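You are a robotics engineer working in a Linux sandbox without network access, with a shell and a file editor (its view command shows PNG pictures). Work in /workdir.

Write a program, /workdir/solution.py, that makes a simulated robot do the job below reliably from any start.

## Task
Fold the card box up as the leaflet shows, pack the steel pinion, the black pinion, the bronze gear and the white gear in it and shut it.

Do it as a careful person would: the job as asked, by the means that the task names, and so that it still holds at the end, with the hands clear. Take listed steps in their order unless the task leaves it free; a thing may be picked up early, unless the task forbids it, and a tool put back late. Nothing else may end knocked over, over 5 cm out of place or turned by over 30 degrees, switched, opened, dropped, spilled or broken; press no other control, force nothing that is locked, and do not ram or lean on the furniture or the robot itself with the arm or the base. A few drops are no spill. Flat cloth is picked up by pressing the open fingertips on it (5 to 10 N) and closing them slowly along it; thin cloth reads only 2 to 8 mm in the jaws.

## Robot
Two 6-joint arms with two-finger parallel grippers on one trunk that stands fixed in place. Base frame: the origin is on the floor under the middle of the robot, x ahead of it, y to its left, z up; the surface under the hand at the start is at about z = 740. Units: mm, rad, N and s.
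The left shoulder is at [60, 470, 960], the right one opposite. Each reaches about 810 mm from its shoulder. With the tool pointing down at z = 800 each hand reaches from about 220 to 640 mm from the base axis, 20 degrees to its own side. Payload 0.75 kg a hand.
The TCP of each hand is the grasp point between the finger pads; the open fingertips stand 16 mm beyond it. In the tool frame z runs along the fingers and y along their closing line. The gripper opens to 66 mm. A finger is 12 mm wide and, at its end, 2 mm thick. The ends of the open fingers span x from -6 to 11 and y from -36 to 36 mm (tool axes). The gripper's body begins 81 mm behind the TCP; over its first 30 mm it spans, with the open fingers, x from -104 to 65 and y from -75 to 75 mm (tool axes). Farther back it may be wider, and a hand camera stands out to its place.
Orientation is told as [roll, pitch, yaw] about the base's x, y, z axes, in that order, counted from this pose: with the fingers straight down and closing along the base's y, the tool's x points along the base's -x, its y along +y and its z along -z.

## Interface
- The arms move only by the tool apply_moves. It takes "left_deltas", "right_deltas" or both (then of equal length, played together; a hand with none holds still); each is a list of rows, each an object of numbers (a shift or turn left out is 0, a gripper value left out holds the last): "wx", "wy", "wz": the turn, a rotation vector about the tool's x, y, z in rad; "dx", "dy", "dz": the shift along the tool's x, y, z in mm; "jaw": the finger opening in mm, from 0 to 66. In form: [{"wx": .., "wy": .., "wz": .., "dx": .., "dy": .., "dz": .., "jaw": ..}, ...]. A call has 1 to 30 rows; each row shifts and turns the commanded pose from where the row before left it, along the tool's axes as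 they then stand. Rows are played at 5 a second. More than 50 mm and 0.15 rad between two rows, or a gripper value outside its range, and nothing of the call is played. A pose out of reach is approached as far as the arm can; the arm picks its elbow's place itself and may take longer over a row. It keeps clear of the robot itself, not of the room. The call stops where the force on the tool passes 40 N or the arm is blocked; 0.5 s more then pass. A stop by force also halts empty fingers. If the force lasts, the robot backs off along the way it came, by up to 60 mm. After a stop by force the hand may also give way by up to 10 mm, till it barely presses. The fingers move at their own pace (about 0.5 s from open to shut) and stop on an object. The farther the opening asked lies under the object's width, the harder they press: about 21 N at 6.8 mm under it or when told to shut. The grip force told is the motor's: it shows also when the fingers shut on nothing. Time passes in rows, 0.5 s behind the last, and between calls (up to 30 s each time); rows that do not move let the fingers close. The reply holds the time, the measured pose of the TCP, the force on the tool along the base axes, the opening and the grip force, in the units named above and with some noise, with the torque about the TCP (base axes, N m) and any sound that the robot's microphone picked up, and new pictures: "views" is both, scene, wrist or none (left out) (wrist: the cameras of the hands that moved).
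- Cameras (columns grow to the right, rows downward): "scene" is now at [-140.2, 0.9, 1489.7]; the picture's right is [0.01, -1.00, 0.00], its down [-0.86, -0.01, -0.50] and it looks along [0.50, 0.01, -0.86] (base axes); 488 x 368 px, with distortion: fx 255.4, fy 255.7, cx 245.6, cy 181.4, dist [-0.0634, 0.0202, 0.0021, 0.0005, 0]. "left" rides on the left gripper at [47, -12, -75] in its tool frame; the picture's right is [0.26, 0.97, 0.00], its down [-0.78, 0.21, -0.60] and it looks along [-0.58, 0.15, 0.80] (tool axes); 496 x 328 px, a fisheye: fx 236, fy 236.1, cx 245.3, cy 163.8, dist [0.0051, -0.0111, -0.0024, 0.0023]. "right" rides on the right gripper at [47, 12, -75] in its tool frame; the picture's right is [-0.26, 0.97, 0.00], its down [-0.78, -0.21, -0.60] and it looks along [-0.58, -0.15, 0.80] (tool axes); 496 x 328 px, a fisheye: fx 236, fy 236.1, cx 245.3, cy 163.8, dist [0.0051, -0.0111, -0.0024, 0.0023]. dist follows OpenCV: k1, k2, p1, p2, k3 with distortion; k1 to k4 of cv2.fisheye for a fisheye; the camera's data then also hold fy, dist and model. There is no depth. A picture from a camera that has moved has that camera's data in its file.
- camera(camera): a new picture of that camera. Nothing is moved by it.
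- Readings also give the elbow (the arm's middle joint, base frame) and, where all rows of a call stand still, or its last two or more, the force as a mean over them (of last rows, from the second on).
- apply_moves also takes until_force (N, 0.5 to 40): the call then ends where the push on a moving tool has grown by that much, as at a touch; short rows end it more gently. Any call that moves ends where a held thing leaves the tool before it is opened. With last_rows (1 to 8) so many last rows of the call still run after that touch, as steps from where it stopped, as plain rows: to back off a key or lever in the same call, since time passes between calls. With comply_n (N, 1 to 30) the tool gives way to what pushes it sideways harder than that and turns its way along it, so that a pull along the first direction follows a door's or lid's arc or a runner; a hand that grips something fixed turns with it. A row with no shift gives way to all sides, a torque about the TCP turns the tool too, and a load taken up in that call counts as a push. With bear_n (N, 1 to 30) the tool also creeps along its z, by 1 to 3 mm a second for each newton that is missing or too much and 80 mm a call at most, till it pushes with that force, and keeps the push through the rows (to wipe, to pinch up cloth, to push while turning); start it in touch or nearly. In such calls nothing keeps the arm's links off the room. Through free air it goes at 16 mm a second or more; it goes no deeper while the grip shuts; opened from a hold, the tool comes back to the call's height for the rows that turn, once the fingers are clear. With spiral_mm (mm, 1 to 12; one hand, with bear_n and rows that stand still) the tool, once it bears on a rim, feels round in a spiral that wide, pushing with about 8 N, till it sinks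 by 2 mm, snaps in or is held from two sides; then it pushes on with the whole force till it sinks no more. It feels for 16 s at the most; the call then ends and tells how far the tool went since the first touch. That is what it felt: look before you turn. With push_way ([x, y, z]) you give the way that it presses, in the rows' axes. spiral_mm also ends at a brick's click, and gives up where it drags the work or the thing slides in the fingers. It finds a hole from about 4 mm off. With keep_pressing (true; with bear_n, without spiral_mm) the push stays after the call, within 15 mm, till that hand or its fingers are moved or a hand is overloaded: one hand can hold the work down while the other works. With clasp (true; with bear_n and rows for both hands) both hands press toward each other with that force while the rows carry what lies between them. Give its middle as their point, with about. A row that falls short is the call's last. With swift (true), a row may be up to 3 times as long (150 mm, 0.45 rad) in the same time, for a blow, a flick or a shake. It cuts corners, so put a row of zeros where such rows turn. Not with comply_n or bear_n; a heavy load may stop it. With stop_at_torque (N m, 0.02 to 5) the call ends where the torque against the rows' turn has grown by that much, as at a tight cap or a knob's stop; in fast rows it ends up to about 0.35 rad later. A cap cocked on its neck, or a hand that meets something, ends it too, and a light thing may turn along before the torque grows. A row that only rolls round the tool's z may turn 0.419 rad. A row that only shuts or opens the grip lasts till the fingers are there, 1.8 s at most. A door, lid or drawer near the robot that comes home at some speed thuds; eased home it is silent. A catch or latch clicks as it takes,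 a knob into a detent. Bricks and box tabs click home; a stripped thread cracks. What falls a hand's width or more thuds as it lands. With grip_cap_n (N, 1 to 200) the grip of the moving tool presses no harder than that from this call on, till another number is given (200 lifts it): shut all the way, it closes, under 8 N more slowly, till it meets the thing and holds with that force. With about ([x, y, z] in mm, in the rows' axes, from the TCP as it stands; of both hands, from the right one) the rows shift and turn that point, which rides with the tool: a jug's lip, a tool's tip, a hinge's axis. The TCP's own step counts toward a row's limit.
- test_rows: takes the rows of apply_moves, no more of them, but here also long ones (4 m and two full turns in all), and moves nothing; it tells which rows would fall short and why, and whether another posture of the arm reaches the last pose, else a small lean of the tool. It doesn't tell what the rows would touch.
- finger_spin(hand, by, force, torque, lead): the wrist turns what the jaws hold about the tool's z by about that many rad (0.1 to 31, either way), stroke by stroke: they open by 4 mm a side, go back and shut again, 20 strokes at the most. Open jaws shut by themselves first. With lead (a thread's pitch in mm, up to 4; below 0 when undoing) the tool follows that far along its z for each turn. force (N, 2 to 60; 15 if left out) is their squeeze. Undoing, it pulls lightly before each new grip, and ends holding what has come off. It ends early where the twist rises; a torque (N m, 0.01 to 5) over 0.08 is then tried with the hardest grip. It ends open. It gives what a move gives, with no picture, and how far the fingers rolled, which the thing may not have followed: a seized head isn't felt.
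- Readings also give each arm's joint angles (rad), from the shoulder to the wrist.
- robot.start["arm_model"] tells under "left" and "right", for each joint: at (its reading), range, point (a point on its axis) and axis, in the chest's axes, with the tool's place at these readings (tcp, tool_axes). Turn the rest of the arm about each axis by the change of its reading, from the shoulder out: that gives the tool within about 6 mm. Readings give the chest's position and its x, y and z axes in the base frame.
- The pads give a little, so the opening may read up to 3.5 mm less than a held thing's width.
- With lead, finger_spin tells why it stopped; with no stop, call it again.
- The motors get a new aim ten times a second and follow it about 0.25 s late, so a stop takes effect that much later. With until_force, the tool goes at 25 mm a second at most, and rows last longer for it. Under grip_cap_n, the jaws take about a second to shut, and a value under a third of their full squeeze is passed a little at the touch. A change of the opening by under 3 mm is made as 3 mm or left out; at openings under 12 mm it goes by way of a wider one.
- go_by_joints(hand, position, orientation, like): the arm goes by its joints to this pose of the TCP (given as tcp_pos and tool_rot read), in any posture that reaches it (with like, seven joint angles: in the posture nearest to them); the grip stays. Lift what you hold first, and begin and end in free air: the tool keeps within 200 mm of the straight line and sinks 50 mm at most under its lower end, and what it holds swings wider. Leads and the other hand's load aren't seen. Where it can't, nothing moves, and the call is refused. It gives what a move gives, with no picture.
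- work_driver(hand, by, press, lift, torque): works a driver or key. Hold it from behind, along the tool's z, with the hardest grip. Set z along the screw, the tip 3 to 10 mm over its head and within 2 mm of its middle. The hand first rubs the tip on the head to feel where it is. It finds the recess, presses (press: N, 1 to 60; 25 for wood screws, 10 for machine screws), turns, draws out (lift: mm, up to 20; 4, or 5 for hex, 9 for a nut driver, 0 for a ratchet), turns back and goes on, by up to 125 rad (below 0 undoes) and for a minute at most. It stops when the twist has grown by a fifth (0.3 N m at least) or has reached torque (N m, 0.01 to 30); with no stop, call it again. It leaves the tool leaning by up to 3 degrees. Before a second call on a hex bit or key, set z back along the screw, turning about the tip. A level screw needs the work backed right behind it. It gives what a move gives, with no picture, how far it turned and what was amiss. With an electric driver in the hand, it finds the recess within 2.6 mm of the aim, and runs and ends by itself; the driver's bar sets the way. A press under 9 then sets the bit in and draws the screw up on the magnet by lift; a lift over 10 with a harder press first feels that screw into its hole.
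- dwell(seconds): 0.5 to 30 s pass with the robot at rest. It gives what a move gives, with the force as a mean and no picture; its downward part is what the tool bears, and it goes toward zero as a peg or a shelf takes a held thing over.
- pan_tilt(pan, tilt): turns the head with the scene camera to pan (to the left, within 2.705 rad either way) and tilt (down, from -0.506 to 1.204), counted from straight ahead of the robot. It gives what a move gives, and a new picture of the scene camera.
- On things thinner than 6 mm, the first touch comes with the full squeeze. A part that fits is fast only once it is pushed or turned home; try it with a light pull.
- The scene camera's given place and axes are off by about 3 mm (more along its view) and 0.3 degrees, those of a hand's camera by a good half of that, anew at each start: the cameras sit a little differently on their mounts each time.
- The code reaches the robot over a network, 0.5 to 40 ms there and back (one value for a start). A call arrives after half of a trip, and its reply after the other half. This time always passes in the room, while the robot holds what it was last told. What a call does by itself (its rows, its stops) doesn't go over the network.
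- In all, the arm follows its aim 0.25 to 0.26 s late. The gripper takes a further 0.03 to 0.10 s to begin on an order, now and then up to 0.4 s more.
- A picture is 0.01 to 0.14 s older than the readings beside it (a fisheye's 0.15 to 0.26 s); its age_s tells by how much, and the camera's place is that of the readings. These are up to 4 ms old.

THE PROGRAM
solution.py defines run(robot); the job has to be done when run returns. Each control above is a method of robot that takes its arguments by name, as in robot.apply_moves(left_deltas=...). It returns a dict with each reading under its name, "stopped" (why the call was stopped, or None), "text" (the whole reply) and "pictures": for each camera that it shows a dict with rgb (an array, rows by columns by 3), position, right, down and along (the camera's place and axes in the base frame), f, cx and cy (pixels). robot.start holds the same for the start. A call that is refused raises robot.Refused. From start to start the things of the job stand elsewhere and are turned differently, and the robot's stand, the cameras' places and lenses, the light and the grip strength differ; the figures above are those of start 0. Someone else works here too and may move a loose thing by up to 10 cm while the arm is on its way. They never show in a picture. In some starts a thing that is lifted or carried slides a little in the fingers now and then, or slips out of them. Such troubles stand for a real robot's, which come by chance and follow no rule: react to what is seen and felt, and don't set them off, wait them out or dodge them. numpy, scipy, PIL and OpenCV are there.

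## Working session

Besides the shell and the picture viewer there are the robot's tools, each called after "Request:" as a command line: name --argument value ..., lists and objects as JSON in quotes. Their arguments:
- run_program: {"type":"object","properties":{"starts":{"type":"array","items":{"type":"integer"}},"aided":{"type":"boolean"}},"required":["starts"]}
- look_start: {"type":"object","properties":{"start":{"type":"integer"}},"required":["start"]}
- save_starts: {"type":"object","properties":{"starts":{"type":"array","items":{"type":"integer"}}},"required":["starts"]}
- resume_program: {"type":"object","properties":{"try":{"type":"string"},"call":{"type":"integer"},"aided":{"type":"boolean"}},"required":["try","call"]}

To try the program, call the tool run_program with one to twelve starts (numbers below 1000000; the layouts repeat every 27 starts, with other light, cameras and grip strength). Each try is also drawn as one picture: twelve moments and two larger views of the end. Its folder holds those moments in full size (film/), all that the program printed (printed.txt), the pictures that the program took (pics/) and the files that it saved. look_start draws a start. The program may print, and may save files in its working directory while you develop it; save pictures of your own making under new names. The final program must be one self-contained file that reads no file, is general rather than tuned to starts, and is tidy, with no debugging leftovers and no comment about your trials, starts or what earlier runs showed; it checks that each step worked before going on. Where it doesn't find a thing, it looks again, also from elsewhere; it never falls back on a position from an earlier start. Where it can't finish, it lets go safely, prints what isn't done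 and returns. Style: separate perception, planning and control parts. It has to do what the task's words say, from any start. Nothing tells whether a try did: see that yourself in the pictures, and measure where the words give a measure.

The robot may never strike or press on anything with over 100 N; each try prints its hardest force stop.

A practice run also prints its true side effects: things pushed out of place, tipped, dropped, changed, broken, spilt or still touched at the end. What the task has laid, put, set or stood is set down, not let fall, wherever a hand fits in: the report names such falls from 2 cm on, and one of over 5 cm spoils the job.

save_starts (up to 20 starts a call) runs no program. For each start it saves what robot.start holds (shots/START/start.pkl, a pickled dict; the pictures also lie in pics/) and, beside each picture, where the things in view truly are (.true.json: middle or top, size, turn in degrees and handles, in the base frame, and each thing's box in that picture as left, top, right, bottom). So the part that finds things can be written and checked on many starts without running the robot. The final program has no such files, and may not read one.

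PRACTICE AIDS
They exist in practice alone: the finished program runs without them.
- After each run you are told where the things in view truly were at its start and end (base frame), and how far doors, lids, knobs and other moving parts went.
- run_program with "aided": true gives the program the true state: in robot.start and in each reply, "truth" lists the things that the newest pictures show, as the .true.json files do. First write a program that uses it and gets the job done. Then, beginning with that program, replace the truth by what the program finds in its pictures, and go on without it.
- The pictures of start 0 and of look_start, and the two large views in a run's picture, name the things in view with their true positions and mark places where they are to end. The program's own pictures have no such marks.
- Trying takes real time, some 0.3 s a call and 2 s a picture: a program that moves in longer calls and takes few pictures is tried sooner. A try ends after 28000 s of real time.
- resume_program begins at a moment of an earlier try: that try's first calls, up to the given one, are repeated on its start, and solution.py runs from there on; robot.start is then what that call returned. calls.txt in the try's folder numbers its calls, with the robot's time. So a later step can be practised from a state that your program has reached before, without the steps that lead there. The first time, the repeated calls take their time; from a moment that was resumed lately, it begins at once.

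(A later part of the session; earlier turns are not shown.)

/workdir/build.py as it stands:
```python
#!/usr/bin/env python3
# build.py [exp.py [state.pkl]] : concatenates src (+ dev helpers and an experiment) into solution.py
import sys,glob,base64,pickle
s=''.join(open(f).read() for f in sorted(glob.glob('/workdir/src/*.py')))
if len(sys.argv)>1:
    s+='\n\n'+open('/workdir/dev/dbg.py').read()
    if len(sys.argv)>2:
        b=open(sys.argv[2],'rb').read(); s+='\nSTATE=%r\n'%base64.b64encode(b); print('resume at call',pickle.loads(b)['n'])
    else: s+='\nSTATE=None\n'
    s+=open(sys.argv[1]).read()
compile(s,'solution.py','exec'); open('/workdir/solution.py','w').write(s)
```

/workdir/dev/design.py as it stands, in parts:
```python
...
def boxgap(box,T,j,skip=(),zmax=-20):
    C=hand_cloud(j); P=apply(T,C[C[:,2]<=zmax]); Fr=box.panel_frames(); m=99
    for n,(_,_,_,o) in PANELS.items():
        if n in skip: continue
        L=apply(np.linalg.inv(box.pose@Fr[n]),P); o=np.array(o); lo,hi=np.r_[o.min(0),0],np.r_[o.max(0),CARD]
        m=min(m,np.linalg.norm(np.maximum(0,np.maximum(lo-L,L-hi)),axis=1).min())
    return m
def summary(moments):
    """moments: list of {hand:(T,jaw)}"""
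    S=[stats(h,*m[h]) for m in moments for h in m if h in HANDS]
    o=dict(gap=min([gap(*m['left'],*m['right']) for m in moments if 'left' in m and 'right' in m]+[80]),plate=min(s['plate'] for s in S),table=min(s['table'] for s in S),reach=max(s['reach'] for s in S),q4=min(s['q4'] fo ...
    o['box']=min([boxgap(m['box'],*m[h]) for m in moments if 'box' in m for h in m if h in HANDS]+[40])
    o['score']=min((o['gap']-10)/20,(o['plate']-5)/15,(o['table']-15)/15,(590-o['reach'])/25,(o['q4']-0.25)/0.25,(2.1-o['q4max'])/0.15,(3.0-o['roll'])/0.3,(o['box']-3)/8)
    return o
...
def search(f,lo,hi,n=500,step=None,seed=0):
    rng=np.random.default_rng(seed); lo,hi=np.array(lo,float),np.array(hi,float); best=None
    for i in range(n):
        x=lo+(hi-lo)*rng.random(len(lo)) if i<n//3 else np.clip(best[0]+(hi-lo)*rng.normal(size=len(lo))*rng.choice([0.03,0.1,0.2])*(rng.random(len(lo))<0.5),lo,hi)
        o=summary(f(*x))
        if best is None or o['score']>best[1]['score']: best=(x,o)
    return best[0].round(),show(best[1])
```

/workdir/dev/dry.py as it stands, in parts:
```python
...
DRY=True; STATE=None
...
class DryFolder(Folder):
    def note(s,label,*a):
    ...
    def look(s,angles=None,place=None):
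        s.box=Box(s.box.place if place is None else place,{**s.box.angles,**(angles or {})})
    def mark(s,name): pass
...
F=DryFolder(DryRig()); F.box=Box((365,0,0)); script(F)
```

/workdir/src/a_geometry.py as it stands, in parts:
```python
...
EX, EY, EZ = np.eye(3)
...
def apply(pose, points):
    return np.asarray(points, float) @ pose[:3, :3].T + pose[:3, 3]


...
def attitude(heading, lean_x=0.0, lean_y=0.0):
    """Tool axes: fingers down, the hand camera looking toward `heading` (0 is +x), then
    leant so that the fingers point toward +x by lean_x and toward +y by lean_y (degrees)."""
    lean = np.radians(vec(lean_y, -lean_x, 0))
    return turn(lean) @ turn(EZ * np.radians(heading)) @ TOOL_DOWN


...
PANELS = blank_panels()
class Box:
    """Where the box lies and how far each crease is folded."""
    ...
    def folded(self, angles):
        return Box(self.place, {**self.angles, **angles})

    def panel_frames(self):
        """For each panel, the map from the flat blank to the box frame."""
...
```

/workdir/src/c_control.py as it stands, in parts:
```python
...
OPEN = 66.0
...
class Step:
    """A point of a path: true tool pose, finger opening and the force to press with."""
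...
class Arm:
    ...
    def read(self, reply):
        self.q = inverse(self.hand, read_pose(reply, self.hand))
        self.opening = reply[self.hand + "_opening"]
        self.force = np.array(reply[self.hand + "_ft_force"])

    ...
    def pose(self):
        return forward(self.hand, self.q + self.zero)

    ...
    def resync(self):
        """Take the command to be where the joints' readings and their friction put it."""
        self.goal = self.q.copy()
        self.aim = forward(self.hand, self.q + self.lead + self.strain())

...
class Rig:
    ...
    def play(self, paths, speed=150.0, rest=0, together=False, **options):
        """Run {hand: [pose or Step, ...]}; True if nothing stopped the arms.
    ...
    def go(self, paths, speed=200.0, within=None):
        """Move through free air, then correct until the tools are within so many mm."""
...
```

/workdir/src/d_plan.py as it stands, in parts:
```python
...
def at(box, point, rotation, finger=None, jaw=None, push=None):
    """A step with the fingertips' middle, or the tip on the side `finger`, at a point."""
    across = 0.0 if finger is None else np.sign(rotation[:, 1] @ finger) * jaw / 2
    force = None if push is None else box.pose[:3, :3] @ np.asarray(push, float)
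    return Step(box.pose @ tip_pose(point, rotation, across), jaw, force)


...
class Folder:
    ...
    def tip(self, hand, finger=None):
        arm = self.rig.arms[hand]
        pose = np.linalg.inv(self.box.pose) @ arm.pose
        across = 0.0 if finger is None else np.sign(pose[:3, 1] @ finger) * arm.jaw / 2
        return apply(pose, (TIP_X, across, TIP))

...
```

View /workdir/tmp/a.png

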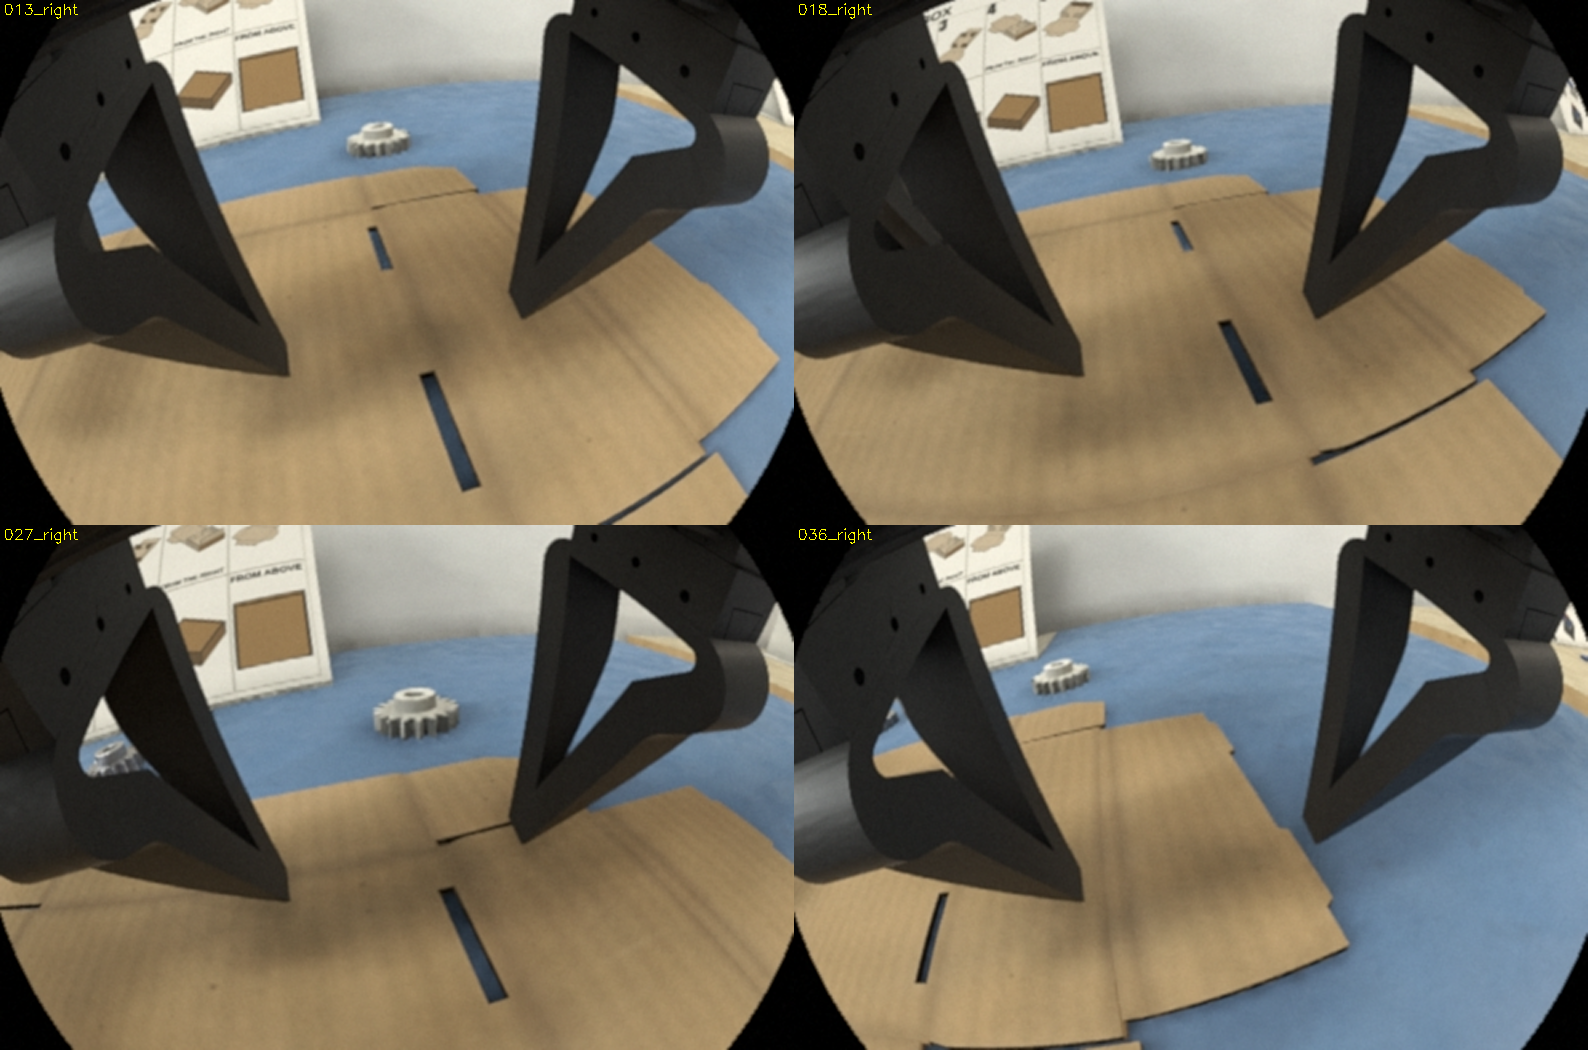

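```bash
cd /workdir && cat > dev/e5.py <<'E'
def script(F):
    rig=F.rig
    if DRY:
        F.look({'near side':85,'far side':85,'front':52,'rim':6,'inner':17,**{k:87 for k in PANELS if 'ear' in k}},(371,23,0)); rig.go({'left':[at(F.box,(0,16,4),attitude(90,0,-26),jaw=0)],'right':[at(F.box,(-10,-134,131),attitude(0,-10,20))]}); rig.log=[]
    box=F.box
    def fingers(front, bend, radius, lean, force, drag=0, back=0.0):
        wall = box.folded({"front": front, "rim": min(90,bend *0.58), "inner": bend-min(90,bend *0.58)}).panel_frames()["inner"]
        point = apply(wall, (0, -141.4 - radius, -back))
        return at(box, point, attitude(0, -5, lean), EY, OPEN, force * wall[:3, 2] - drag*wall[:3,1])
    r=28
    rig.go({"right": [fingers(45, 15, 90, 22, 0, 0,15), fingers(45, 15, r, 22, 0, 0,15)]})
    for poses in (((52, 23, r, 22, 0), (70, 28, r, 22, 3), (88, 32, r, 24, 5), (92, 48, r, 26, 8), (92, 62, r, 26, 8)),
                  ((88, 76, r, 26, 8), (84, 90, r, 24, 8), (83, 104, r, 22, 8)),
                  ((85, 118, r, 20, 9,2), (88, 132, r, 16, 9,4)),
                  ((90, 142, r+2, 12, 9,6),),
                  ((90, 146, 36, 8, 7,6),(90, 148, 44, 2, 6,5)),
                  ((90, 158, 45, -2, 7,3),),
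                  ((90, 168, 44, -3, 12,2),),
                  ((90, 176, 43, -3, 16,2),),
                  ((90, 180, 43, -3, 20,3),),
                  ((90, 180, 44, -3, 26,5),)):
        rig.play({"right": [fingers(*pose) for pose in poses]}, 50, rest=1)
        F.note("rolled", "right", EY)
    F.mark('low')
    rig.play({"right": [fingers(90,180,44,-3,0),fingers(90,160,44,-3,0),fingers(90,140,44,0,0)]}, 30, rest=1); F.note('back','right',EY)
    rig.play({"right": [at(box,(0,-30,70),attitude(0,-5,20),EY,OPEN),at(box,(0,-50,120),attitude(0,-5,20),EY,OPEN)]})
    F.look(); F.mark('rolled')
E
python3 dev/dry.py dev/e5.py | cut -c1-90 && ./build.py dev/e5.py runs/039_start0/state_front.pkl
```

```text
rolled     t  8 hands  54 plate 130 table  36 reach 461 q4 0.5-1.0 roll 1.9 ltip:floor=0 l
rolled     t  9 hands  56 plate 130 table  36 reach 468 q4 0.5-0.8 roll 1.9 ltip:floor=0 l
rolled     t 11 hands  49 plate 130 table  36 reach 482 q4 0.5-0.8 roll 1.9 ltip:floor=0 l
rolled     t 12 hands  41 plate 130 table  36 reach 492 q4 0.5-0.9 roll 1.9 ltip:floor=0 l
rolled     t 14 hands  13 plate 130 table  36 reach 523 q4 0.5-1.1 roll 1.9 ltip:floor=0 l
rolled     t 15 hands  13 plate 130 table  36 reach 530 q4 0.5-1.2 roll 1.9 ltip:floor=0 l
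rolled     t 16 hands  16 plate 130 table  36 reach 528 q4 0.5-1.2 roll 1.9 ltip:floor=0 l
rolled     t 17 hands  25 plate 130 table  36 reach 522 q4 0.5-1.1 roll 1.9 ltip:floor=0 l
rolled     t 18 hands  28 plate 130 table  36 reach 520 q4 0.5-1.1 roll 1.9 ltip:floor=0 l
rolled     t 19 hands  28 plate 130 table  36 reach 520 q4 0.5-1.1 roll 1.9 ltip:floor=0 l
back       t 23 hands   7 plate 130 table  36 reach 533 q4 0.5-1.2 roll 1.9 ltip:floor=0 l
resume at call 176
```

```bash
cd /workdir && sed -i 's/(90, 142, r+2, 12, 9,6)/(90, 142, r+2, 16, 9,6)/; s/(90, 146, 36, 8, 7,6),(90, 148, 44, 2, 6,5)/(90, 146, 36, 16, 7,6),(90, 148, 44, 14, 6,5)/; s/(90, 158, 45, -2, 7,3)/(90, 158, 45, 8, 7,3)/; s/(90, 168, 44, -3, 12,2)/(90, 168, 44, 3, 12,2)/; s/(90, 176, 43, -3, 16,2)/(90, 176, 43, -1, 16,2)/; s/fingers(90,160,44,-3,0),fingers(90,140,44,0,0)/fingers(90,160,44,5,0),fingers(90,140,44,16,0)/' dev/e5.py; python3 dev/dry.py dev/e5.py | cut -c1-70 && ./build.py dev/e5.py runs/039_start0/state_front.pkl
```

```text
rolled     t  8 hands  54 plate 130 table  36 reach 461 q4 0.5-1.0 rol
rolled     t  9 hands  56 plate 130 table  36 reach 468 q4 0.5-0.8 rol
rolled     t 11 hands  49 plate 130 table  36 reach 482 q4 0.5-0.8 rol
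rolled     t 12 hands  47 plate 130 table  36 reach 481 q4 0.5-0.8 rol
rolled     t 13 hands  34 plate 130 table  36 reach 490 q4 0.5-0.8 rol
rolled     t 14 hands  29 plate 130 table  36 reach 501 q4 0.5-0.9 rol
rolled     t 16 hands  29 plate 130 table  36 reach 510 q4 0.5-1.0 rol
rolled     t 17 hands  28 plate 130 table  36 reach 516 q4 0.5-1.1 rol
rolled     t 18 hands  28 plate 130 table  36 reach 520 q4 0.5-1.1 rol
rolled     t 19 hands  28 plate 130 table  36 reach 520 q4 0.5-1.1 rol
back       t 25 hands  26 plate 130 table  36 reach 520 q4 0.5-1.1 rol
resume at call 176
```

Request:
resume_program --try "039_start0" --call 176 --aided true

```text
start 0: the program ran to its end; ended at 354 s after 17 calls; force stops 0; side effects: sb box is still touched; picture: runs/044_start0/film.png
truly, at the start (base frame, mm): card box middle [381.0, 28.0, 741.0], turned 0.0 degrees; steel pinion middle [606.0, 103.0, 749.0], turned -39.0 degrees; card box inside top [381.0, 29.0, 743.0], turned 0.0 degrees; black pinion middle [591.0, 231.0, 749.0], turned 88.0 degrees; bronze gear middle [583.0, 299.0, 749.0], turned -73.0 degrees; white gear middle [583.0, -101.0, 749.0], turned 9.0 degrees; card box front wall middle [380.0, -81.0, 741.0], turned to -0.0 degrees (shut 90.0, open 0.0); card box wall top middle [380.0, -110.0, 741.0], turned to -0.0 degrees (shut 90.0, open 0.0); card box inner wall middle [380.0, -140.0, 741.0], turned to -0.0 degrees (shut 90.0, open 0.0); card box left front ear middle [272.0, -79.0, 741.0], turned to -0.0 degrees (shut 90.0, open 0.0); card box left side middle [273.0, 29.0, 741.0], turned to -0.0 degrees (shut 90.0, open 0.0); card box right front ear middle [488.0, -81.0, 741.0], turned to -0.0 degrees (shut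 90.0, open 0.0); card box lid middle [383.0, 239.0, 741.0], turned to 0.0 degrees (shut 90.0, open 0.0); card box back wall middle [382.0, 136.0, 741.0], turned to -0.0 degrees (shut 90.0, open 0.0); card box right side middle [489.0, 27.0, 741.0], turned to -0.0 degrees (shut 90.0, open 0.0); card box left lid wing middle [285.0, 243.0, 741.0], turned to 0.0 degrees (shut 90.0, open 0.0)
truly, at the end (base frame, mm): card box middle [370.0, 7.0, 741.0], turned 0.0 degrees; steel pinion middle [606.0, 103.0, 749.0], turned -39.0 degrees; card box inside top [370.0, 8.0, 743.0], turned 0.0 degrees; black pinion middle [591.0, 231.0, 749.0], turned 88.0 degrees; white gear middle [583.0, -101.0, 749.0], turned 9.0 degrees; card box inner wall middle [371.0, -85.0, 806.0], turned to 36.4 degrees (shut 90.0, open 0.0); card box left back ear middle [316.0, 87.0, 770.0], turned to 85.7 degrees (shut 90.0, open 0.0); card box back wall middle [370.0, 115.0, 742.0], turned to 0.2 degrees (shut 90.0, open 0.0); card box right back ear middle [425.0, 87.0, 771.0], turned to 86.8 degrees (shut 90.0, open 0.0); card box wall top middle [371.0, -107.0, 787.0], turned to 54.3 degrees (shut 90.0, open 0.0); card box left side middle [287.0, 6.0, 768.0], turned to 86.8 degrees (shut 90.0, open 0.0); card box right side middle [454.0, 7.0, 768.0], turned to 84.6 degrees (shut 90.0, open 0.0); card box front wall middle [371.0, -91.0, 763.0], turned to 51.9 degrees (shut 90.0, open 0.0); card box right front ear middle [426.0, -73.0, 771.0], turned to 87.2 degrees (shut 90.0, open 0.0); card box left front ear middle [317.0, -74.0, 770.0], turned to 86.7 degrees (shut 90.0, open 0.0); card box lid middle [369.0, 218.0, 742.0], turned to -0.2 degrees (shut 90.0, open 0.0)
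truly, parts that move: card box front wall turns from 90 (shut) to 0 (open) degrees: -0 at the start, -0 to 91.9 on the way, 51.9 at the end; card box wall top turns from 90 (shut) to 0 (open) degrees: -0 at the start, -0 to 96.8 on the way, 54.3 at the end; card box inner wall turns from 90 (shut) to 0 (open) degrees: -0 at the start, -0 to 65.8 on the way, 36.4 at the end; card box left front ear turns from 90 (shut) to 0 (open) degrees: -0 at the start, -0 to 106.4 on the way, 86.7 at the end; card box left side turns from 90 (shut) to 0 (open) degrees: -0 at the start, -0 to 90 on the way, 86.8 at the end; card box right front ear turns from 90 (shut) to 0 (open) degrees: -0 at the start, -0 to 106.1 on the way, 87.2 at the end; card box lid turns from 90 (shut) to 0 (open) degrees: 0 at the start, -0.2 to 0 on the way, -0.2 at the end; card box back wall turns from 90 (shut) to 0 (open) degrees: -0 at the start, -0 to 0.2 on the way, 0.2 at the end
#178 rolled R[  0 -52  71] e[ 0 -1 -2] F[ -9 -12   7] j65 box(371,23,741|0.7 t0) Fr=92 Rim=36 In=33 fS=84 nS=84 fB=87 nB=86 fF=106 nF=106
#179 rolled R[  1 -53  58] e[1 2 2] F[-8 -5  8] j66 box(371,23,741|0.7 t0) Fr=88 Rim=59 In=41 fS=84 nS=84 fB=87 nB=86 fF=92 nF=92
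#180 rolled R[  1 -57  37] e[ 1 -2 -3] F[-9 -7  6] j66 box(371,23,741|0.7 t0) Fr=88 Rim=90 In=53 fS=89 nS=89 fB=87 nB=86 fF=90 nF=90
#181 rolled R[ -1 -59  26] e[-1 -4 -7] F[4 5 7] j66 box(371,23,741|0.7 t0) Fr=89 Rim=96 In=61 fS=90 nS=90 fB=87 nB=86 fF=90 nF=90
#182 rolled R[  1 -54  18] e[ 1 -4 -0] F[-12 -11  12] j66 box(371,23,741|0.7 t0) Fr=89 Rim=96 In=59 fS=90 nS=90 fB=87 nB=86 fF=90 nF=90
#183 rolled R[  2 -57  14] e[ 2 -0  0] F[-10  -5   6] j66 box(371,23,741|0.7 t0) Fr=89 Rim=97 In=63 fS=90 nS=90 fB=87 nB=86 fF=90 nF=90
#184 rolled R[  1 -62  14] e[1 2 2] F[-9  3  5] j66 box(370,18,741|0.4 t0) Fr=89 Rim=96 In=64 fS=90 nS=90 fB=87 nB=86 fF=90 nF=90
#185 rolled R[  1 -70  15] e[1 0 3] F[-10   4   7] j66 box(370,11,741|0.0 t0) Fr=89 Rim=95 In=65 fS=90 nS=90 fB=87 nB=86 fF=90 nF=90
#186 rolled R[  2 -75  15] e[ 2 -2  4] F[-10   6   7] j66 box(370,6,741|0.4 t0) Fr=89 Rim=95 In=66 fS=90 nS=90 fB=87 nB=86 fF=90 nF=90
#187 rolled R[  2 -76  15] e[ 2 -2  5] F[-1 21 13] j66 box(370,6,741|0.4 t0) Fr=89 Rim=95 In=66 fS=90 nS=90 fB=87 nB=86 fF=90 nF=90
== state low at call 187
#188 back R[  1 -47  22] e[ 1 -2 -1] F[11 10 -6] j66 box(370,6,741|0.4 t0) Fr=57 Rim=55 In=37 fS=85 nS=87 fB=87 nB=86 fF=87 nF=87
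== state rolled at call 190
#193 end  box(370,7,741|0.4 t0) Fr=52 Rim=54 In=36 fS=85 nS=87 fB=87 nB=86 fF=87 nF=87
== state end at call 193
```

```bash
cd /workdir && cat > tmp/d4.py <<'E'
exec(open('/workdir/dev/design.py').read())
ang={'near side':89,'far side':89,'front':90,'rim':72,'inner':108,**{k:88 for k in PANELS if 'ear' in k}}
for X,lx in ((0,-5),(25,-5),(30,-10)):
  b=Box((371,23,0),ang)
  R=(at(b,(X,-78,17),attitude(0,lx,0)).pose,8)
  def f(x,hd,lean_x,lean_y):
    L=at(b,(x,-88,54),attitude(hd,lean_x,lean_y)).pose
    return [dict(left=(L,0),right=R)]
  print(X,lx,search(f,(-62,50,0,-58),(-30,130,35,-40),300))
  print(X,lx,search(f,(-62,-30,0,-58),(-30,40,35,-40),300))
E
python3 tmp/d4.py
```

```text
0 -5 (array([-62.,  62.,  34., -49.]), 'gap 27 plate 18 table 28 reach 533 q4 0.49 q4max 1.15 roll 2.70 box 40 score 0.83')
0 -5 (array([-62., -22.,  35., -53.]), 'gap 25 plate 21 table 38 reach 533 q4 0.56 q4max 1.15 roll 2.77 box 40 score 0.75')
25 -5 (array([-58.,  65.,  34., -49.]), 'gap 43 plate 19 table 29 reach 549 q4 0.48 q4max 1.21 roll 2.67 box 40 score 0.90')
25 -5 (array([-62., -10.,  35., -50.]), 'gap 46 plate 20 table 42 reach 549 q4 0.50 q4max 1.21 roll 2.68 box 40 score 1.01')
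30 -10 (array([-58.,  65.,  34., -49.]), 'gap 56 plate 19 table 29 reach 565 q4 0.48 q4max 1.33 roll 2.67 box 40 score 0.90')
30 -10 (array([-49.,  32.,  35., -49.]), 'gap 41 plate 19 table 32 reach 565 q4 0.49 q4max 1.33 roll 2.72 box 40 score 0.95')
```

```bash
cd /workdir && cat > tmp/d4.py <<'E'
exec(open('/workdir/dev/design.py').read())
ang={'near side':89,'far side':89,'front':90,'rim':72,'inner':108,**{k:88 for k in PANELS if 'ear' in k}}
for X,lx in ((0,-5),(25,-8),(35,-12)):
 for lean_x,lean_y in ((25,-35),(20,-40),(30,-30)):
  b=Box((371,23,0),ang)
  R=(at(b,(X,-78,17),attitude(0,lx,0)).pose,8)
  o=[]
  for hd in (0,30,60,90):
    L=at(b,(-52,-82,56),attitude(hd,lean_x,lean_y)).pose
    s=summary([dict(left=(L,0),right=R)]); o.append('%d: gap %.0f plate %.0f roll %.1f q4 %.1f box %.0f'%(hd,s['gap'],s['plate'],s['roll'],s['q4'],boxgap(b,L,0,skip=('front','rim','inner','near front ear'),zmax=0)))
  print(X,lx,lean_x,lean_y,' | '.join(o))
E
python3 tmp/d4.py
```

```text
0 -5 25 -35 0: gap 2 plate 56 roll 2.2 q4 0.2 box 13 | 30: gap 2 plate 50 roll 2.8 q4 0.2 box 12 | 60: gap 7 plate 34 roll 2.9 q4 0.2 box 15 | 90: gap 4 plate 28 roll 2.4 q4 0.2 box 10
0 -5 20 -40 0: gap 1 plate 63 roll 2.9 q4 0.0 box 13 | 30: gap 1 plate 57 roll 3.1 q4 0.0 box 11 | 60: gap 4 plate 43 roll 3.0 q4 0.0 box 17 | 90: gap 2 plate 37 roll 2.9 q4 0.0 box 3
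0 -5 30 -30 0: gap 3 plate 49 roll 2.2 q4 0.3 box 12 | 30: gap 2 plate 43 roll 2.8 q4 0.3 box 11 | 60: gap 8 plate 26 roll 3.0 q4 0.3 box 13 | 90: gap 9 plate 21 roll 2.4 q4 0.3 box 9
25 -8 25 -35 0: gap 21 plate 56 roll 2.2 q4 0.2 box 13 | 30: gap 23 plate 50 roll 2.8 q4 0.2 box 12 | 60: gap 31 plate 34 roll 2.9 q4 0.2 box 15 | 90: gap 34 plate 28 roll 2.4 q4 0.2 box 10
25 -8 20 -40 0: gap 13 plate 63 roll 2.9 q4 0.0 box 13 | 30: gap 21 plate 57 roll 3.1 q4 0.0 box 11 | 60: gap 28 plate 43 roll 3.0 q4 0.0 box 17 | 90: gap 29 plate 37 roll 2.9 q4 0.0 box 3
25 -8 30 -30 0: gap 30 plate 49 roll 2.2 q4 0.3 box 12 | 30: gap 27 plate 43 roll 2.8 q4 0.3 box 11 | 60: gap 33 plate 26 roll 3.0 q4 0.3 box 13 | 90: gap 38 plate 21 roll 2.4 q4 0.3 box 9
35 -12 25 -35 0: gap 39 plate 56 roll 2.2 q4 0.2 box 13 | 30: gap 40 plate 50 roll 2.8 q4 0.2 box 12 | 60: gap 43 plate 34 roll 2.9 q4 0.2 box 15 | 90: gap 44 plate 28 roll 2.4 q4 0.2 box 10
35 -12 20 -40 0: gap 30 plate 63 roll 2.9 q4 0.0 box 13 | 30: gap 35 plate 57 roll 3.1 q4 0.0 box 11 | 60: gap 38 plate 43 roll 3.0 q4 0.0 box 17 | 90: gap 39 plate 37 roll 2.9 q4 0.0 box 3
35 -12 30 -30 0: gap 51 plate 49 roll 2.2 q4 0.3 box 12 | 30: gap 44 plate 43 roll 2.8 q4 0.3 box 11 | 60: gap 48 plate 26 roll 3.0 q4 0.3 box 13 | 90: gap 50 plate 21 roll 2.4 q4 0.3 box 9
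```

```bash
cd /workdir && cat > dev/e5.py <<'E'
def script(F):
    rig=F.rig
    if DRY:
        F.look({'near side':85,'far side':85,'front':52,'rim':6,'inner':17,**{k:87 for k in PANELS if 'ear' in k}},(371,23,0)); rig.go({'left':[at(F.box,(0,16,4),attitude(90,0,-26),jaw=0)],'right':[at(F.box,(-10,-134,131),attitude(0,-10,20))]}); rig.log=[]
    box=F.box
    def fingers(front, bend, radius, lean, force, drag=0, back=0.0):
        wall = box.folded({"front": front, "rim": min(90,bend *0.58), "inner": bend-min(90,bend *0.58)}).panel_frames()["inner"]
        point = apply(wall, (0, -141.4 - radius, -back))
        return at(box, point, attitude(0, -5, lean), EY, OPEN, force * wall[:3, 2] - drag*wall[:3,1])
    r=28
    rig.go({"right": [fingers(45, 15, 90, 22, 0, 0,15), fingers(45, 15, r, 22, 0, 0,15)], 'left':[Step(push=-30*EZ)]})
    for poses in (((52, 23, r, 22, 0), (70, 28, r, 22, 3), (88, 32, r, 24, 5), (92, 48, r, 26, 8), (92, 62, r, 26, 8),
                   (88, 76, r, 26, 8), (84, 90, r, 24, 8), (83, 104, r, 22, 8), (85, 118, r, 20, 9,2), (88, 132, r, 16, 9,4)),
                  ((90, 142, r+4, 16, 8,5), (90, 146, 38, 16, 7,5),(90, 146, 46, 14, 6,5)),
                  ((90, 156, 42, 8, 6,-3),),
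                  ((90, 166, 38, 3, 8,-4),),
                  ((90, 174, 36, -1, 10,-4),),
                  ((90, 180, 34, -3, 12,-4),),
                  ((90, 180, 40, -3, 13,3),),
                  ((90, 180, 46, -3, 14,10),)):
        rig.play({"right": [fingers(*pose) for pose in poses]}, 50, rest=1)
        F.note("rolled", "right", EY)
    F.mark('low')
    rig.play({"right": [fingers(90,180,44,-3,0),fingers(90,160,44,5,0),fingers(90,140,44,16,0)]}, 30, rest=1); F.note('back','right',EY)
    rig.play({"right": [at(box,(0,-30,70),attitude(0,-5,20),EY,OPEN),at(box,(0,-50,120),attitude(0,-5,20),EY,OPEN)]})
    F.look(); F.mark('rolled')
E
./build.py dev/e5.py runs/039_start0/state_front.pkl
```

```text
resume at call 176
```

Request:
resume_program --try "039_start0" --call 176 --aided true

```text
start 0: the program ran to its end; ended at 352 s after 15 calls; force stops 0; side effects: sb box is still touched; picture: runs/045_start0/film.png
truly, at the start (base frame, mm): card box middle [381.0, 28.0, 741.0], turned 0.0 degrees; steel pinion middle [606.0, 103.0, 749.0], turned -39.0 degrees; card box inside top [381.0, 29.0, 743.0], turned 0.0 degrees; black pinion middle [591.0, 231.0, 749.0], turned 88.0 degrees; bronze gear middle [583.0, 299.0, 749.0], turned -73.0 degrees; white gear middle [583.0, -101.0, 749.0], turned 9.0 degrees; card box front wall middle [380.0, -81.0, 741.0], turned to -0.0 degrees (shut 90.0, open 0.0); card box wall top middle [380.0, -110.0, 741.0], turned to -0.0 degrees (shut 90.0, open 0.0); card box inner wall middle [380.0, -140.0, 741.0], turned to -0.0 degrees (shut 90.0, open 0.0); card box left front ear middle [272.0, -79.0, 741.0], turned to -0.0 degrees (shut 90.0, open 0.0); card box left side middle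 [273.0, 29.0, 741.0], turned to -0.0 degrees (shut 90.0, open 0.0); card box right front ear middle [488.0, -81.0, 741.0], turned to -0.0 degrees (shut 90.0, open 0.0); card box lid middle [383.0, 239.0, 741.0], turned to 0.0 degrees (shut 90.0, open 0.0); card box back wall middle [382.0, 136.0, 741.0], turned to -0.0 degrees (shut 90.0, open 0.0); card box right side middle [489.0, 27.0, 741.0], turned to -0.0 degrees (shut 90.0, open 0.0); card box left lid wing middle [285.0, 243.0, 741.0], turned to 0.0 degrees (shut 90.0, open 0.0)
truly, at the end (base frame, mm): card box middle [368.0, 18.0, 741.0], turned 0.0 degrees; steel pinion middle [606.0, 103.0, 749.0], turned -39.0 degrees; card box inside top [368.0, 19.0, 743.0], turned 0.0 degrees; black pinion middle [591.0, 231.0, 749.0], turned 88.0 degrees; white gear middle [583.0, -101.0, 749.0], turned 9.0 degrees; card box inner wall middle [367.0, -74.0, 805.0], turned to 36.4 degrees (shut 90.0, open 0.0); card box left back ear middle [314.0, 98.0, 769.0], turned to 85.8 degrees (shut 90.0, open 0.0); card box wall top middle [367.0, -96.0, 786.0], turned to 55.6 degrees (shut 90.0, open 0.0); card box right back ear middle [423.0, 97.0, 771.0], turned to 86.9 degrees (shut 90.0, open 0.0); card box left side middle [285.0, 18.0, 768.0], turned to 87.1 degrees (shut 90.0, open 0.0); card box back wall middle [368.0, 126.0, 742.0], turned to 0.2 degrees (shut 90.0, open 0.0); card box right side middle [452.0, 17.0, 768.0], turned to 84.7 degrees (shut 90.0, open 0.0); card box front wall middle [367.0, -81.0, 762.0], turned to 51.6 degrees (shut 90.0, open 0.0); card box right front ear middle [422.0, -62.0, 771.0], turned to 87.2 degrees (shut 90.0, open 0.0); card box left front ear middle [314.0, -62.0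, 769.0], turned to 86.7 degrees (shut 90.0, open 0.0); card box lid middle [368.0, 229.0, 742.0], turned to -0.2 degrees (shut 90.0, open 0.0)
truly, parts that move: card box front wall turns from 90 (shut) to 0 (open) degrees: -0 at the start, -0 to 88.9 on the way, 51.6 at the end; card box wall top turns from 90 (shut) to 0 (open) degrees: -0 at the start, -0 to 96.3 on the way, 55.6 at the end; card box inner wall turns from 90 (shut) to 0 (open) degrees: -0 at the start, -0 to 64.9 on the way, 36.4 at the end; card box left front ear turns from 90 (shut) to 0 (open) degrees: -0 at the start, -0 to 89.5 on the way, 86.7 at the end; card box left side turns from 90 (shut) to 0 (open) degrees: -0 at the start, -0 to 90 on the way, 87.1 at the end; card box right front ear turns from 90 (shut) to 0 (open) degrees: -0 at the start, -0 to 89.6 on the way, 87.2 at the end; card box lid turns from 90 (shut) to 0 (open) degrees: 0 at the start, -0.2 to 0 on the way, -0.2 at the end; card box back wall turns from 90 (shut) to 0 (open) degrees: -0 at the start, -0 to 0.2 on the way, 0.2 at the end
#178 rolled R[  0 -56  37] e[ 1 -2 -3] F[-9 -6  6] j66 box(371,23,741|0.5 t0) Fr=88 Rim=87 In=55 fS=89 nS=89 fB=87 nB=86 fF=90 nF=90
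#179 rolled R[  2 -53  18] e[ 2 -5  0] F[-12 -12  11] j66 box(371,23,741|0.5 t0) Fr=89 Rim=96 In=58 fS=90 nS=90 fB=87 nB=86 fF=90 nF=90
#180 rolled R[  2 -57  16] e[ 2 -1 -0] F[-9 -4  0] j66 box(371,23,741|0.5 t0) Fr=89 Rim=96 In=64 fS=90 nS=90 fB=87 nB=86 fF=90 nF=90
#181 rolled R[  1 -61  21] e[1 3 3] F[-9  1  0] j66 box(370,22,741|0.2 t0) Fr=89 Rim=96 In=64 fS=90 nS=90 fB=87 nB=86 fF=90 nF=90
#182 rolled R[ -1 -64  23] e[-1  5  4] F[-11   2   1] j66 box(368,20,741|0.0 t0) Fr=89 Rim=96 In=64 fS=90 nS=90 fB=87 nB=86 fF=90 nF=90
#183 rolled R[ -1 -68  26] e[-1  6  5] F[-8  6  0] j66 box(368,18,741|-0.4 t0) Fr=89 Rim=96 In=65 fS=90 nS=90 fB=87 nB=86 fF=90 nF=90
#184 rolled R[  0 -67  25] e[ 1  6 10] F[-1 12 13] j66 box(368,18,741|-0.4 t0) Fr=89 Rim=96 In=65 fS=90 nS=90 fB=87 nB=86 fF=90 nF=90
#185 rolled R[  2 -66  21] e[ 2  8 11] F[ 0 16 18] j66 box(368,18,741|-0.4 t0) Fr=89 Rim=96 In=65 fS=90 nS=90 fB=87 nB=86 fF=90 nF=90
== state low at call 185
#186 back R[  2 -46  24] e[ 2 -0  1] F[11 11 -4] j66 box(368,18,741|-0.4 t0) Fr=87 Rim=85 In=52 fS=89 nS=89 fB=87 nB=86 fF=89 nF=89
== state rolled at call 188
#191 end  box(368,18,741|-0.4 t0) Fr=52 Rim=56 In=36 fS=85 nS=87 fB=87 nB=86 fF=87 nF=87
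== state end at call 191
```

```bash
cd /workdir && cat > dev/e5.py <<'E'
def script(F):
    rig=F.rig
    box=F.box
    def fingers(front, bend, radius, lean, force, drag=0, back=0.0):
        wall = box.folded({"front": front, "rim": min(90,bend *0.58), "inner": bend-min(90,bend *0.58)}).panel_frames()["inner"]
        point = apply(wall, (0, -141.4 - radius, -back))
        return at(box, point, attitude(0, -5, lean), EY, OPEN, force * wall[:3, 2] - drag*wall[:3,1])
    r=28
    rig.go({"right": [fingers(45, 15, 90, 22, 0, 0,15), fingers(45, 15, r, 22, 0, 0,15)], 'left':[Step(push=-27*EZ)]})
    for poses in (((52, 23, r, 22, 0), (70, 28, r, 22, 3), (88, 32, r, 24, 5), (92, 48, r, 26, 8), (92, 62, r, 26, 8),
                   (88, 76, r, 26, 8), (84, 90, r, 24, 8), (83, 104, r, 22, 8), (85, 118, r, 20, 9,2), (88, 132, r, 16, 9,4)),
                  ((90, 142, r+4, 16, 8,5), (90, 144, 38, 16, 6,5),(90, 144, 49, 10, 5,5))):
        rig.play({"right": [fingers(*pose) for pose in poses]}, 50, rest=1)
        F.note("rolled", "right", EY)
    F.mark('low')
    rig.arms['right'].resync()
    y,z=F.tip('right',EY)[1:]
    for dy,f,up in ((4,12,2),(8,20,4),(12,26,4),(17,28,4),(22,28,4),(24,28,0)):
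        rig.play({'right':[at(box,(0,y-dy,z),attitude(0,-5,max(-3,8-dy)),EY,OPEN,-f*EY+up*EZ)],'left':[Step(push=box.pose[:3,:3]@(min(f-8,15)*EY-27*EZ))]},50,rest=1); F.note('push',"right", EY)
    F.mark('pushed')
    rig.play({"right": [fingers(90,180,44,-3,0),fingers(90,160,44,5,0),fingers(90,140,44,16,0)],'left':[Step(push=-20*EZ)]}, 30, rest=1); F.note('back','right',EY)
    rig.play({"right": [at(box,(0,-30,70),attitude(0,-5,20),EY,OPEN),at(box,(0,-50,120),attitude(0,-5,20),EY,OPEN)]})
    F.look(); F.mark('rolled')
E
./build.py dev/e5.py runs/039_start0/state_front.pkl
```

```text
resume at call 176
```

Request:
resume_program --try "039_start0" --call 176 --aided true

```text
start 0: the program ran to its end; ended at 353 s after 15 calls; force stops 0; side effects: sb box is still touched; picture: runs/046_start0/film.png
truly, at the start (base frame, mm): card box middle [381.0, 28.0, 741.0], turned 0.0 degrees; steel pinion middle [606.0, 103.0, 749.0], turned -39.0 degrees; card box inside top [381.0, 29.0, 743.0], turned 0.0 degrees; black pinion middle [591.0, 231.0, 749.0], turned 88.0 degrees; bronze gear middle [583.0, 299.0, 749.0], turned -73.0 degrees; white gear middle [583.0, -101.0, 749.0], turned 9.0 degrees; card box front wall middle [380.0, -81.0, 741.0], turned to -0.0 degrees (shut 90.0, open 0.0); card box wall top middle [380.0, -110.0, 741.0], turned to -0.0 degrees (shut 90.0, open 0.0); card box inner wall middle [380.0, -140.0, 741.0], turned to -0.0 degrees (shut 90.0, open 0.0); card box left front ear middle [272.0, -79.0, 741.0], turned to -0.0 degrees (shut 90.0, open 0.0); card box left side middle [273.0, 29.0, 741.0], turned to -0.0 degrees (shut 90.0, open 0.0); card box right front ear middle [488.0, -81.0, 741.0],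 turned to -0.0 degrees (shut 90.0, open 0.0); card box lid middle [383.0, 239.0, 741.0], turned to 0.0 degrees (shut 90.0, open 0.0); card box back wall middle [382.0, 136.0, 741.0], turned to -0.0 degrees (shut 90.0, open 0.0); card box right side middle [489.0, 27.0, 741.0], turned to -0.0 degrees (shut 90.0, open 0.0); card box left lid wing middle [285.0, 243.0, 741.0], turned to 0.0 degrees (shut 90.0, open 0.0)
truly, at the end (base frame, mm): card box middle [370.0, 16.0, 741.0], turned -1.0 degrees; steel pinion middle [606.0, 103.0, 749.0], turned -39.0 degrees; card box inside top [370.0, 18.0, 743.0], turned -1.0 degrees; black pinion middle [591.0, 231.0, 749.0], turned 88.0 degrees; white gear middle [583.0, -101.0, 749.0], turned 9.0 degrees; card box wall top middle [368.0, -62.0, 796.0], turned to 71.3 degrees (shut 90.0, open 0.0); card box left back ear middle [319.0, 98.0, 768.0], turned to 85.9 degrees (shut 90.0, open 0.0); card box right back ear middle [424.0, 95.0, 769.0], turned to 87.1 degrees (shut 90.0, open 0.0); card box back wall middle [372.0, 125.0, 742.0], turned to 0.1 degrees (shut 90.0, open 0.0); card box left side middle [288.0, 18.0, 768.0], turned to 89.0 degrees (shut 90.0, open 0.0); card box inner wall middle [368.0, -58.0, 770.0], turned to 107.6 degrees (shut 90.0, open 0.0); card box right side middle [452.0, 15.0, 768.0], turned to 88.8 degrees (shut 90.0, open 0.0); card box front wall middle [368.0, -65.0, 768.0], turned to 89.8 degrees (shut 90.0, open 0.0); card box right front ear middle [421.0, -63.0, 769.0], turned to 89.6 degrees (shut 90.0, open 0.0); card box left front ear middle [316.0, -61.0, 768.0], turned to 89.6 degrees (shut 90.0, open 0.0); card box lid middle [374.0, 227.0, 742.0], turned to -0.1 degrees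 (shut 90.0, open 0.0)
truly, parts that move: card box front wall turns from 90 (shut) to 0 (open) degrees: -0 at the start, -0 to 89.9 on the way, 89.8 at the end; card box wall top turns from 90 (shut) to 0 (open) degrees: -0 at the start, -0 to 87.8 on the way, 71.3 at the end; card box inner wall turns from 90 (shut) to 0 (open) degrees: -0 at the start, -0 to 109.3 on the way, 107.6 at the end; card box left front ear turns from 90 (shut) to 0 (open) degrees: -0 at the start, -0 to 89.6 on the way, 89.6 at the end; card box left side turns from 90 (shut) to 0 (open) degrees: -0 at the start, -0 to 89.1 on the way, 89 at the end; card box right front ear turns from 90 (shut) to 0 (open) degrees: -0 at the start, -0 to 89.6 on the way, 89.6 at the end; card box lid turns from 90 (shut) to 0 (open) degrees: 0 at the start, -0.1 to 0 on the way, -0.1 at the end; card box back wall turns from 90 (shut) to 0 (open) degrees: -0 at the start, -0 to 0.1 on the way, 0.1 at the end
#178 rolled R[  0 -57  36] e[ 0 -3 -3] F[-8 -6  5] j66 box(371,23,741|0.5 t0) Fr=88 Rim=81 In=64 fS=88 nS=88 fB=87 nB=86 fF=89 nF=89
#179 rolled R[  1 -48  13] e[ 1 -3 -3] F[-10 -10   6] j66 box(371,23,741|0.7 t0) Fr=88 Rim=88 In=64 fS=89 nS=89 fB=87 nB=86 fF=90 nF=90
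== state low at call 179
#180 push R[  4 -59  14] e[ 4 -8  1] F[-11  -7   1] j66 box(371,23,741|0.7 t0) Fr=89 Rim=88 In=76 fS=89 nS=89 fB=87 nB=86 fF=90 nF=90
#181 push R[  5 -65  15] e[ 4 -9  3] F[-11  -1   0] j66 box(371,23,741|0.5 t0) Fr=89 Rim=76 In=95 fS=89 nS=89 fB=87 nB=86 fF=90 nF=90
#182 push R[  6 -72  15] e[  6 -13   3] F[-12   0   2] j66 box(371,24,741|0.5 t0) Fr=90 Rim=71 In=109 fS=89 nS=89 fB=87 nB=86 fF=90 nF=90
#183 push R[  5 -74  15] e[ 4 -9  2] F[11 32 -7] j66 box(370,22,741|0.0 t0) Fr=90 Rim=71 In=109 fS=89 nS=89 fB=87 nB=86 fF=90 nF=90
#184 push R[  3 -77  15] e[ 3 -8  2] F[11 34 -7] j66 box(370,19,741|-1.1 t0) Fr=90 Rim=71 In=109 fS=89 nS=89 fB=87 nB=86 fF=90 nF=90
#185 push R[  3 -79  15] e[ 2 -8  2] F[ 0 24 -6] j66 box(370,17,741|-1.2 t0) Fr=90 Rim=71 In=109 fS=89 nS=89 fB=87 nB=86 fF=90 nF=90
== state pushed at call 185
#186 back R[  2 -43  25] e[1 2 2] F[10 10 -4] j66 box(370,16,741|-1.1 t0) Fr=90 Rim=71 In=108 fS=89 nS=89 fB=87 nB=86 fF=90 nF=90
== state rolled at call 188
#191 end  box(370,16,741|-1.1 t0) Fr=90 Rim=71 In=108 fS=89 nS=89 fB=87 nB=86 fF=90 nF=90
== state end at call 191
```

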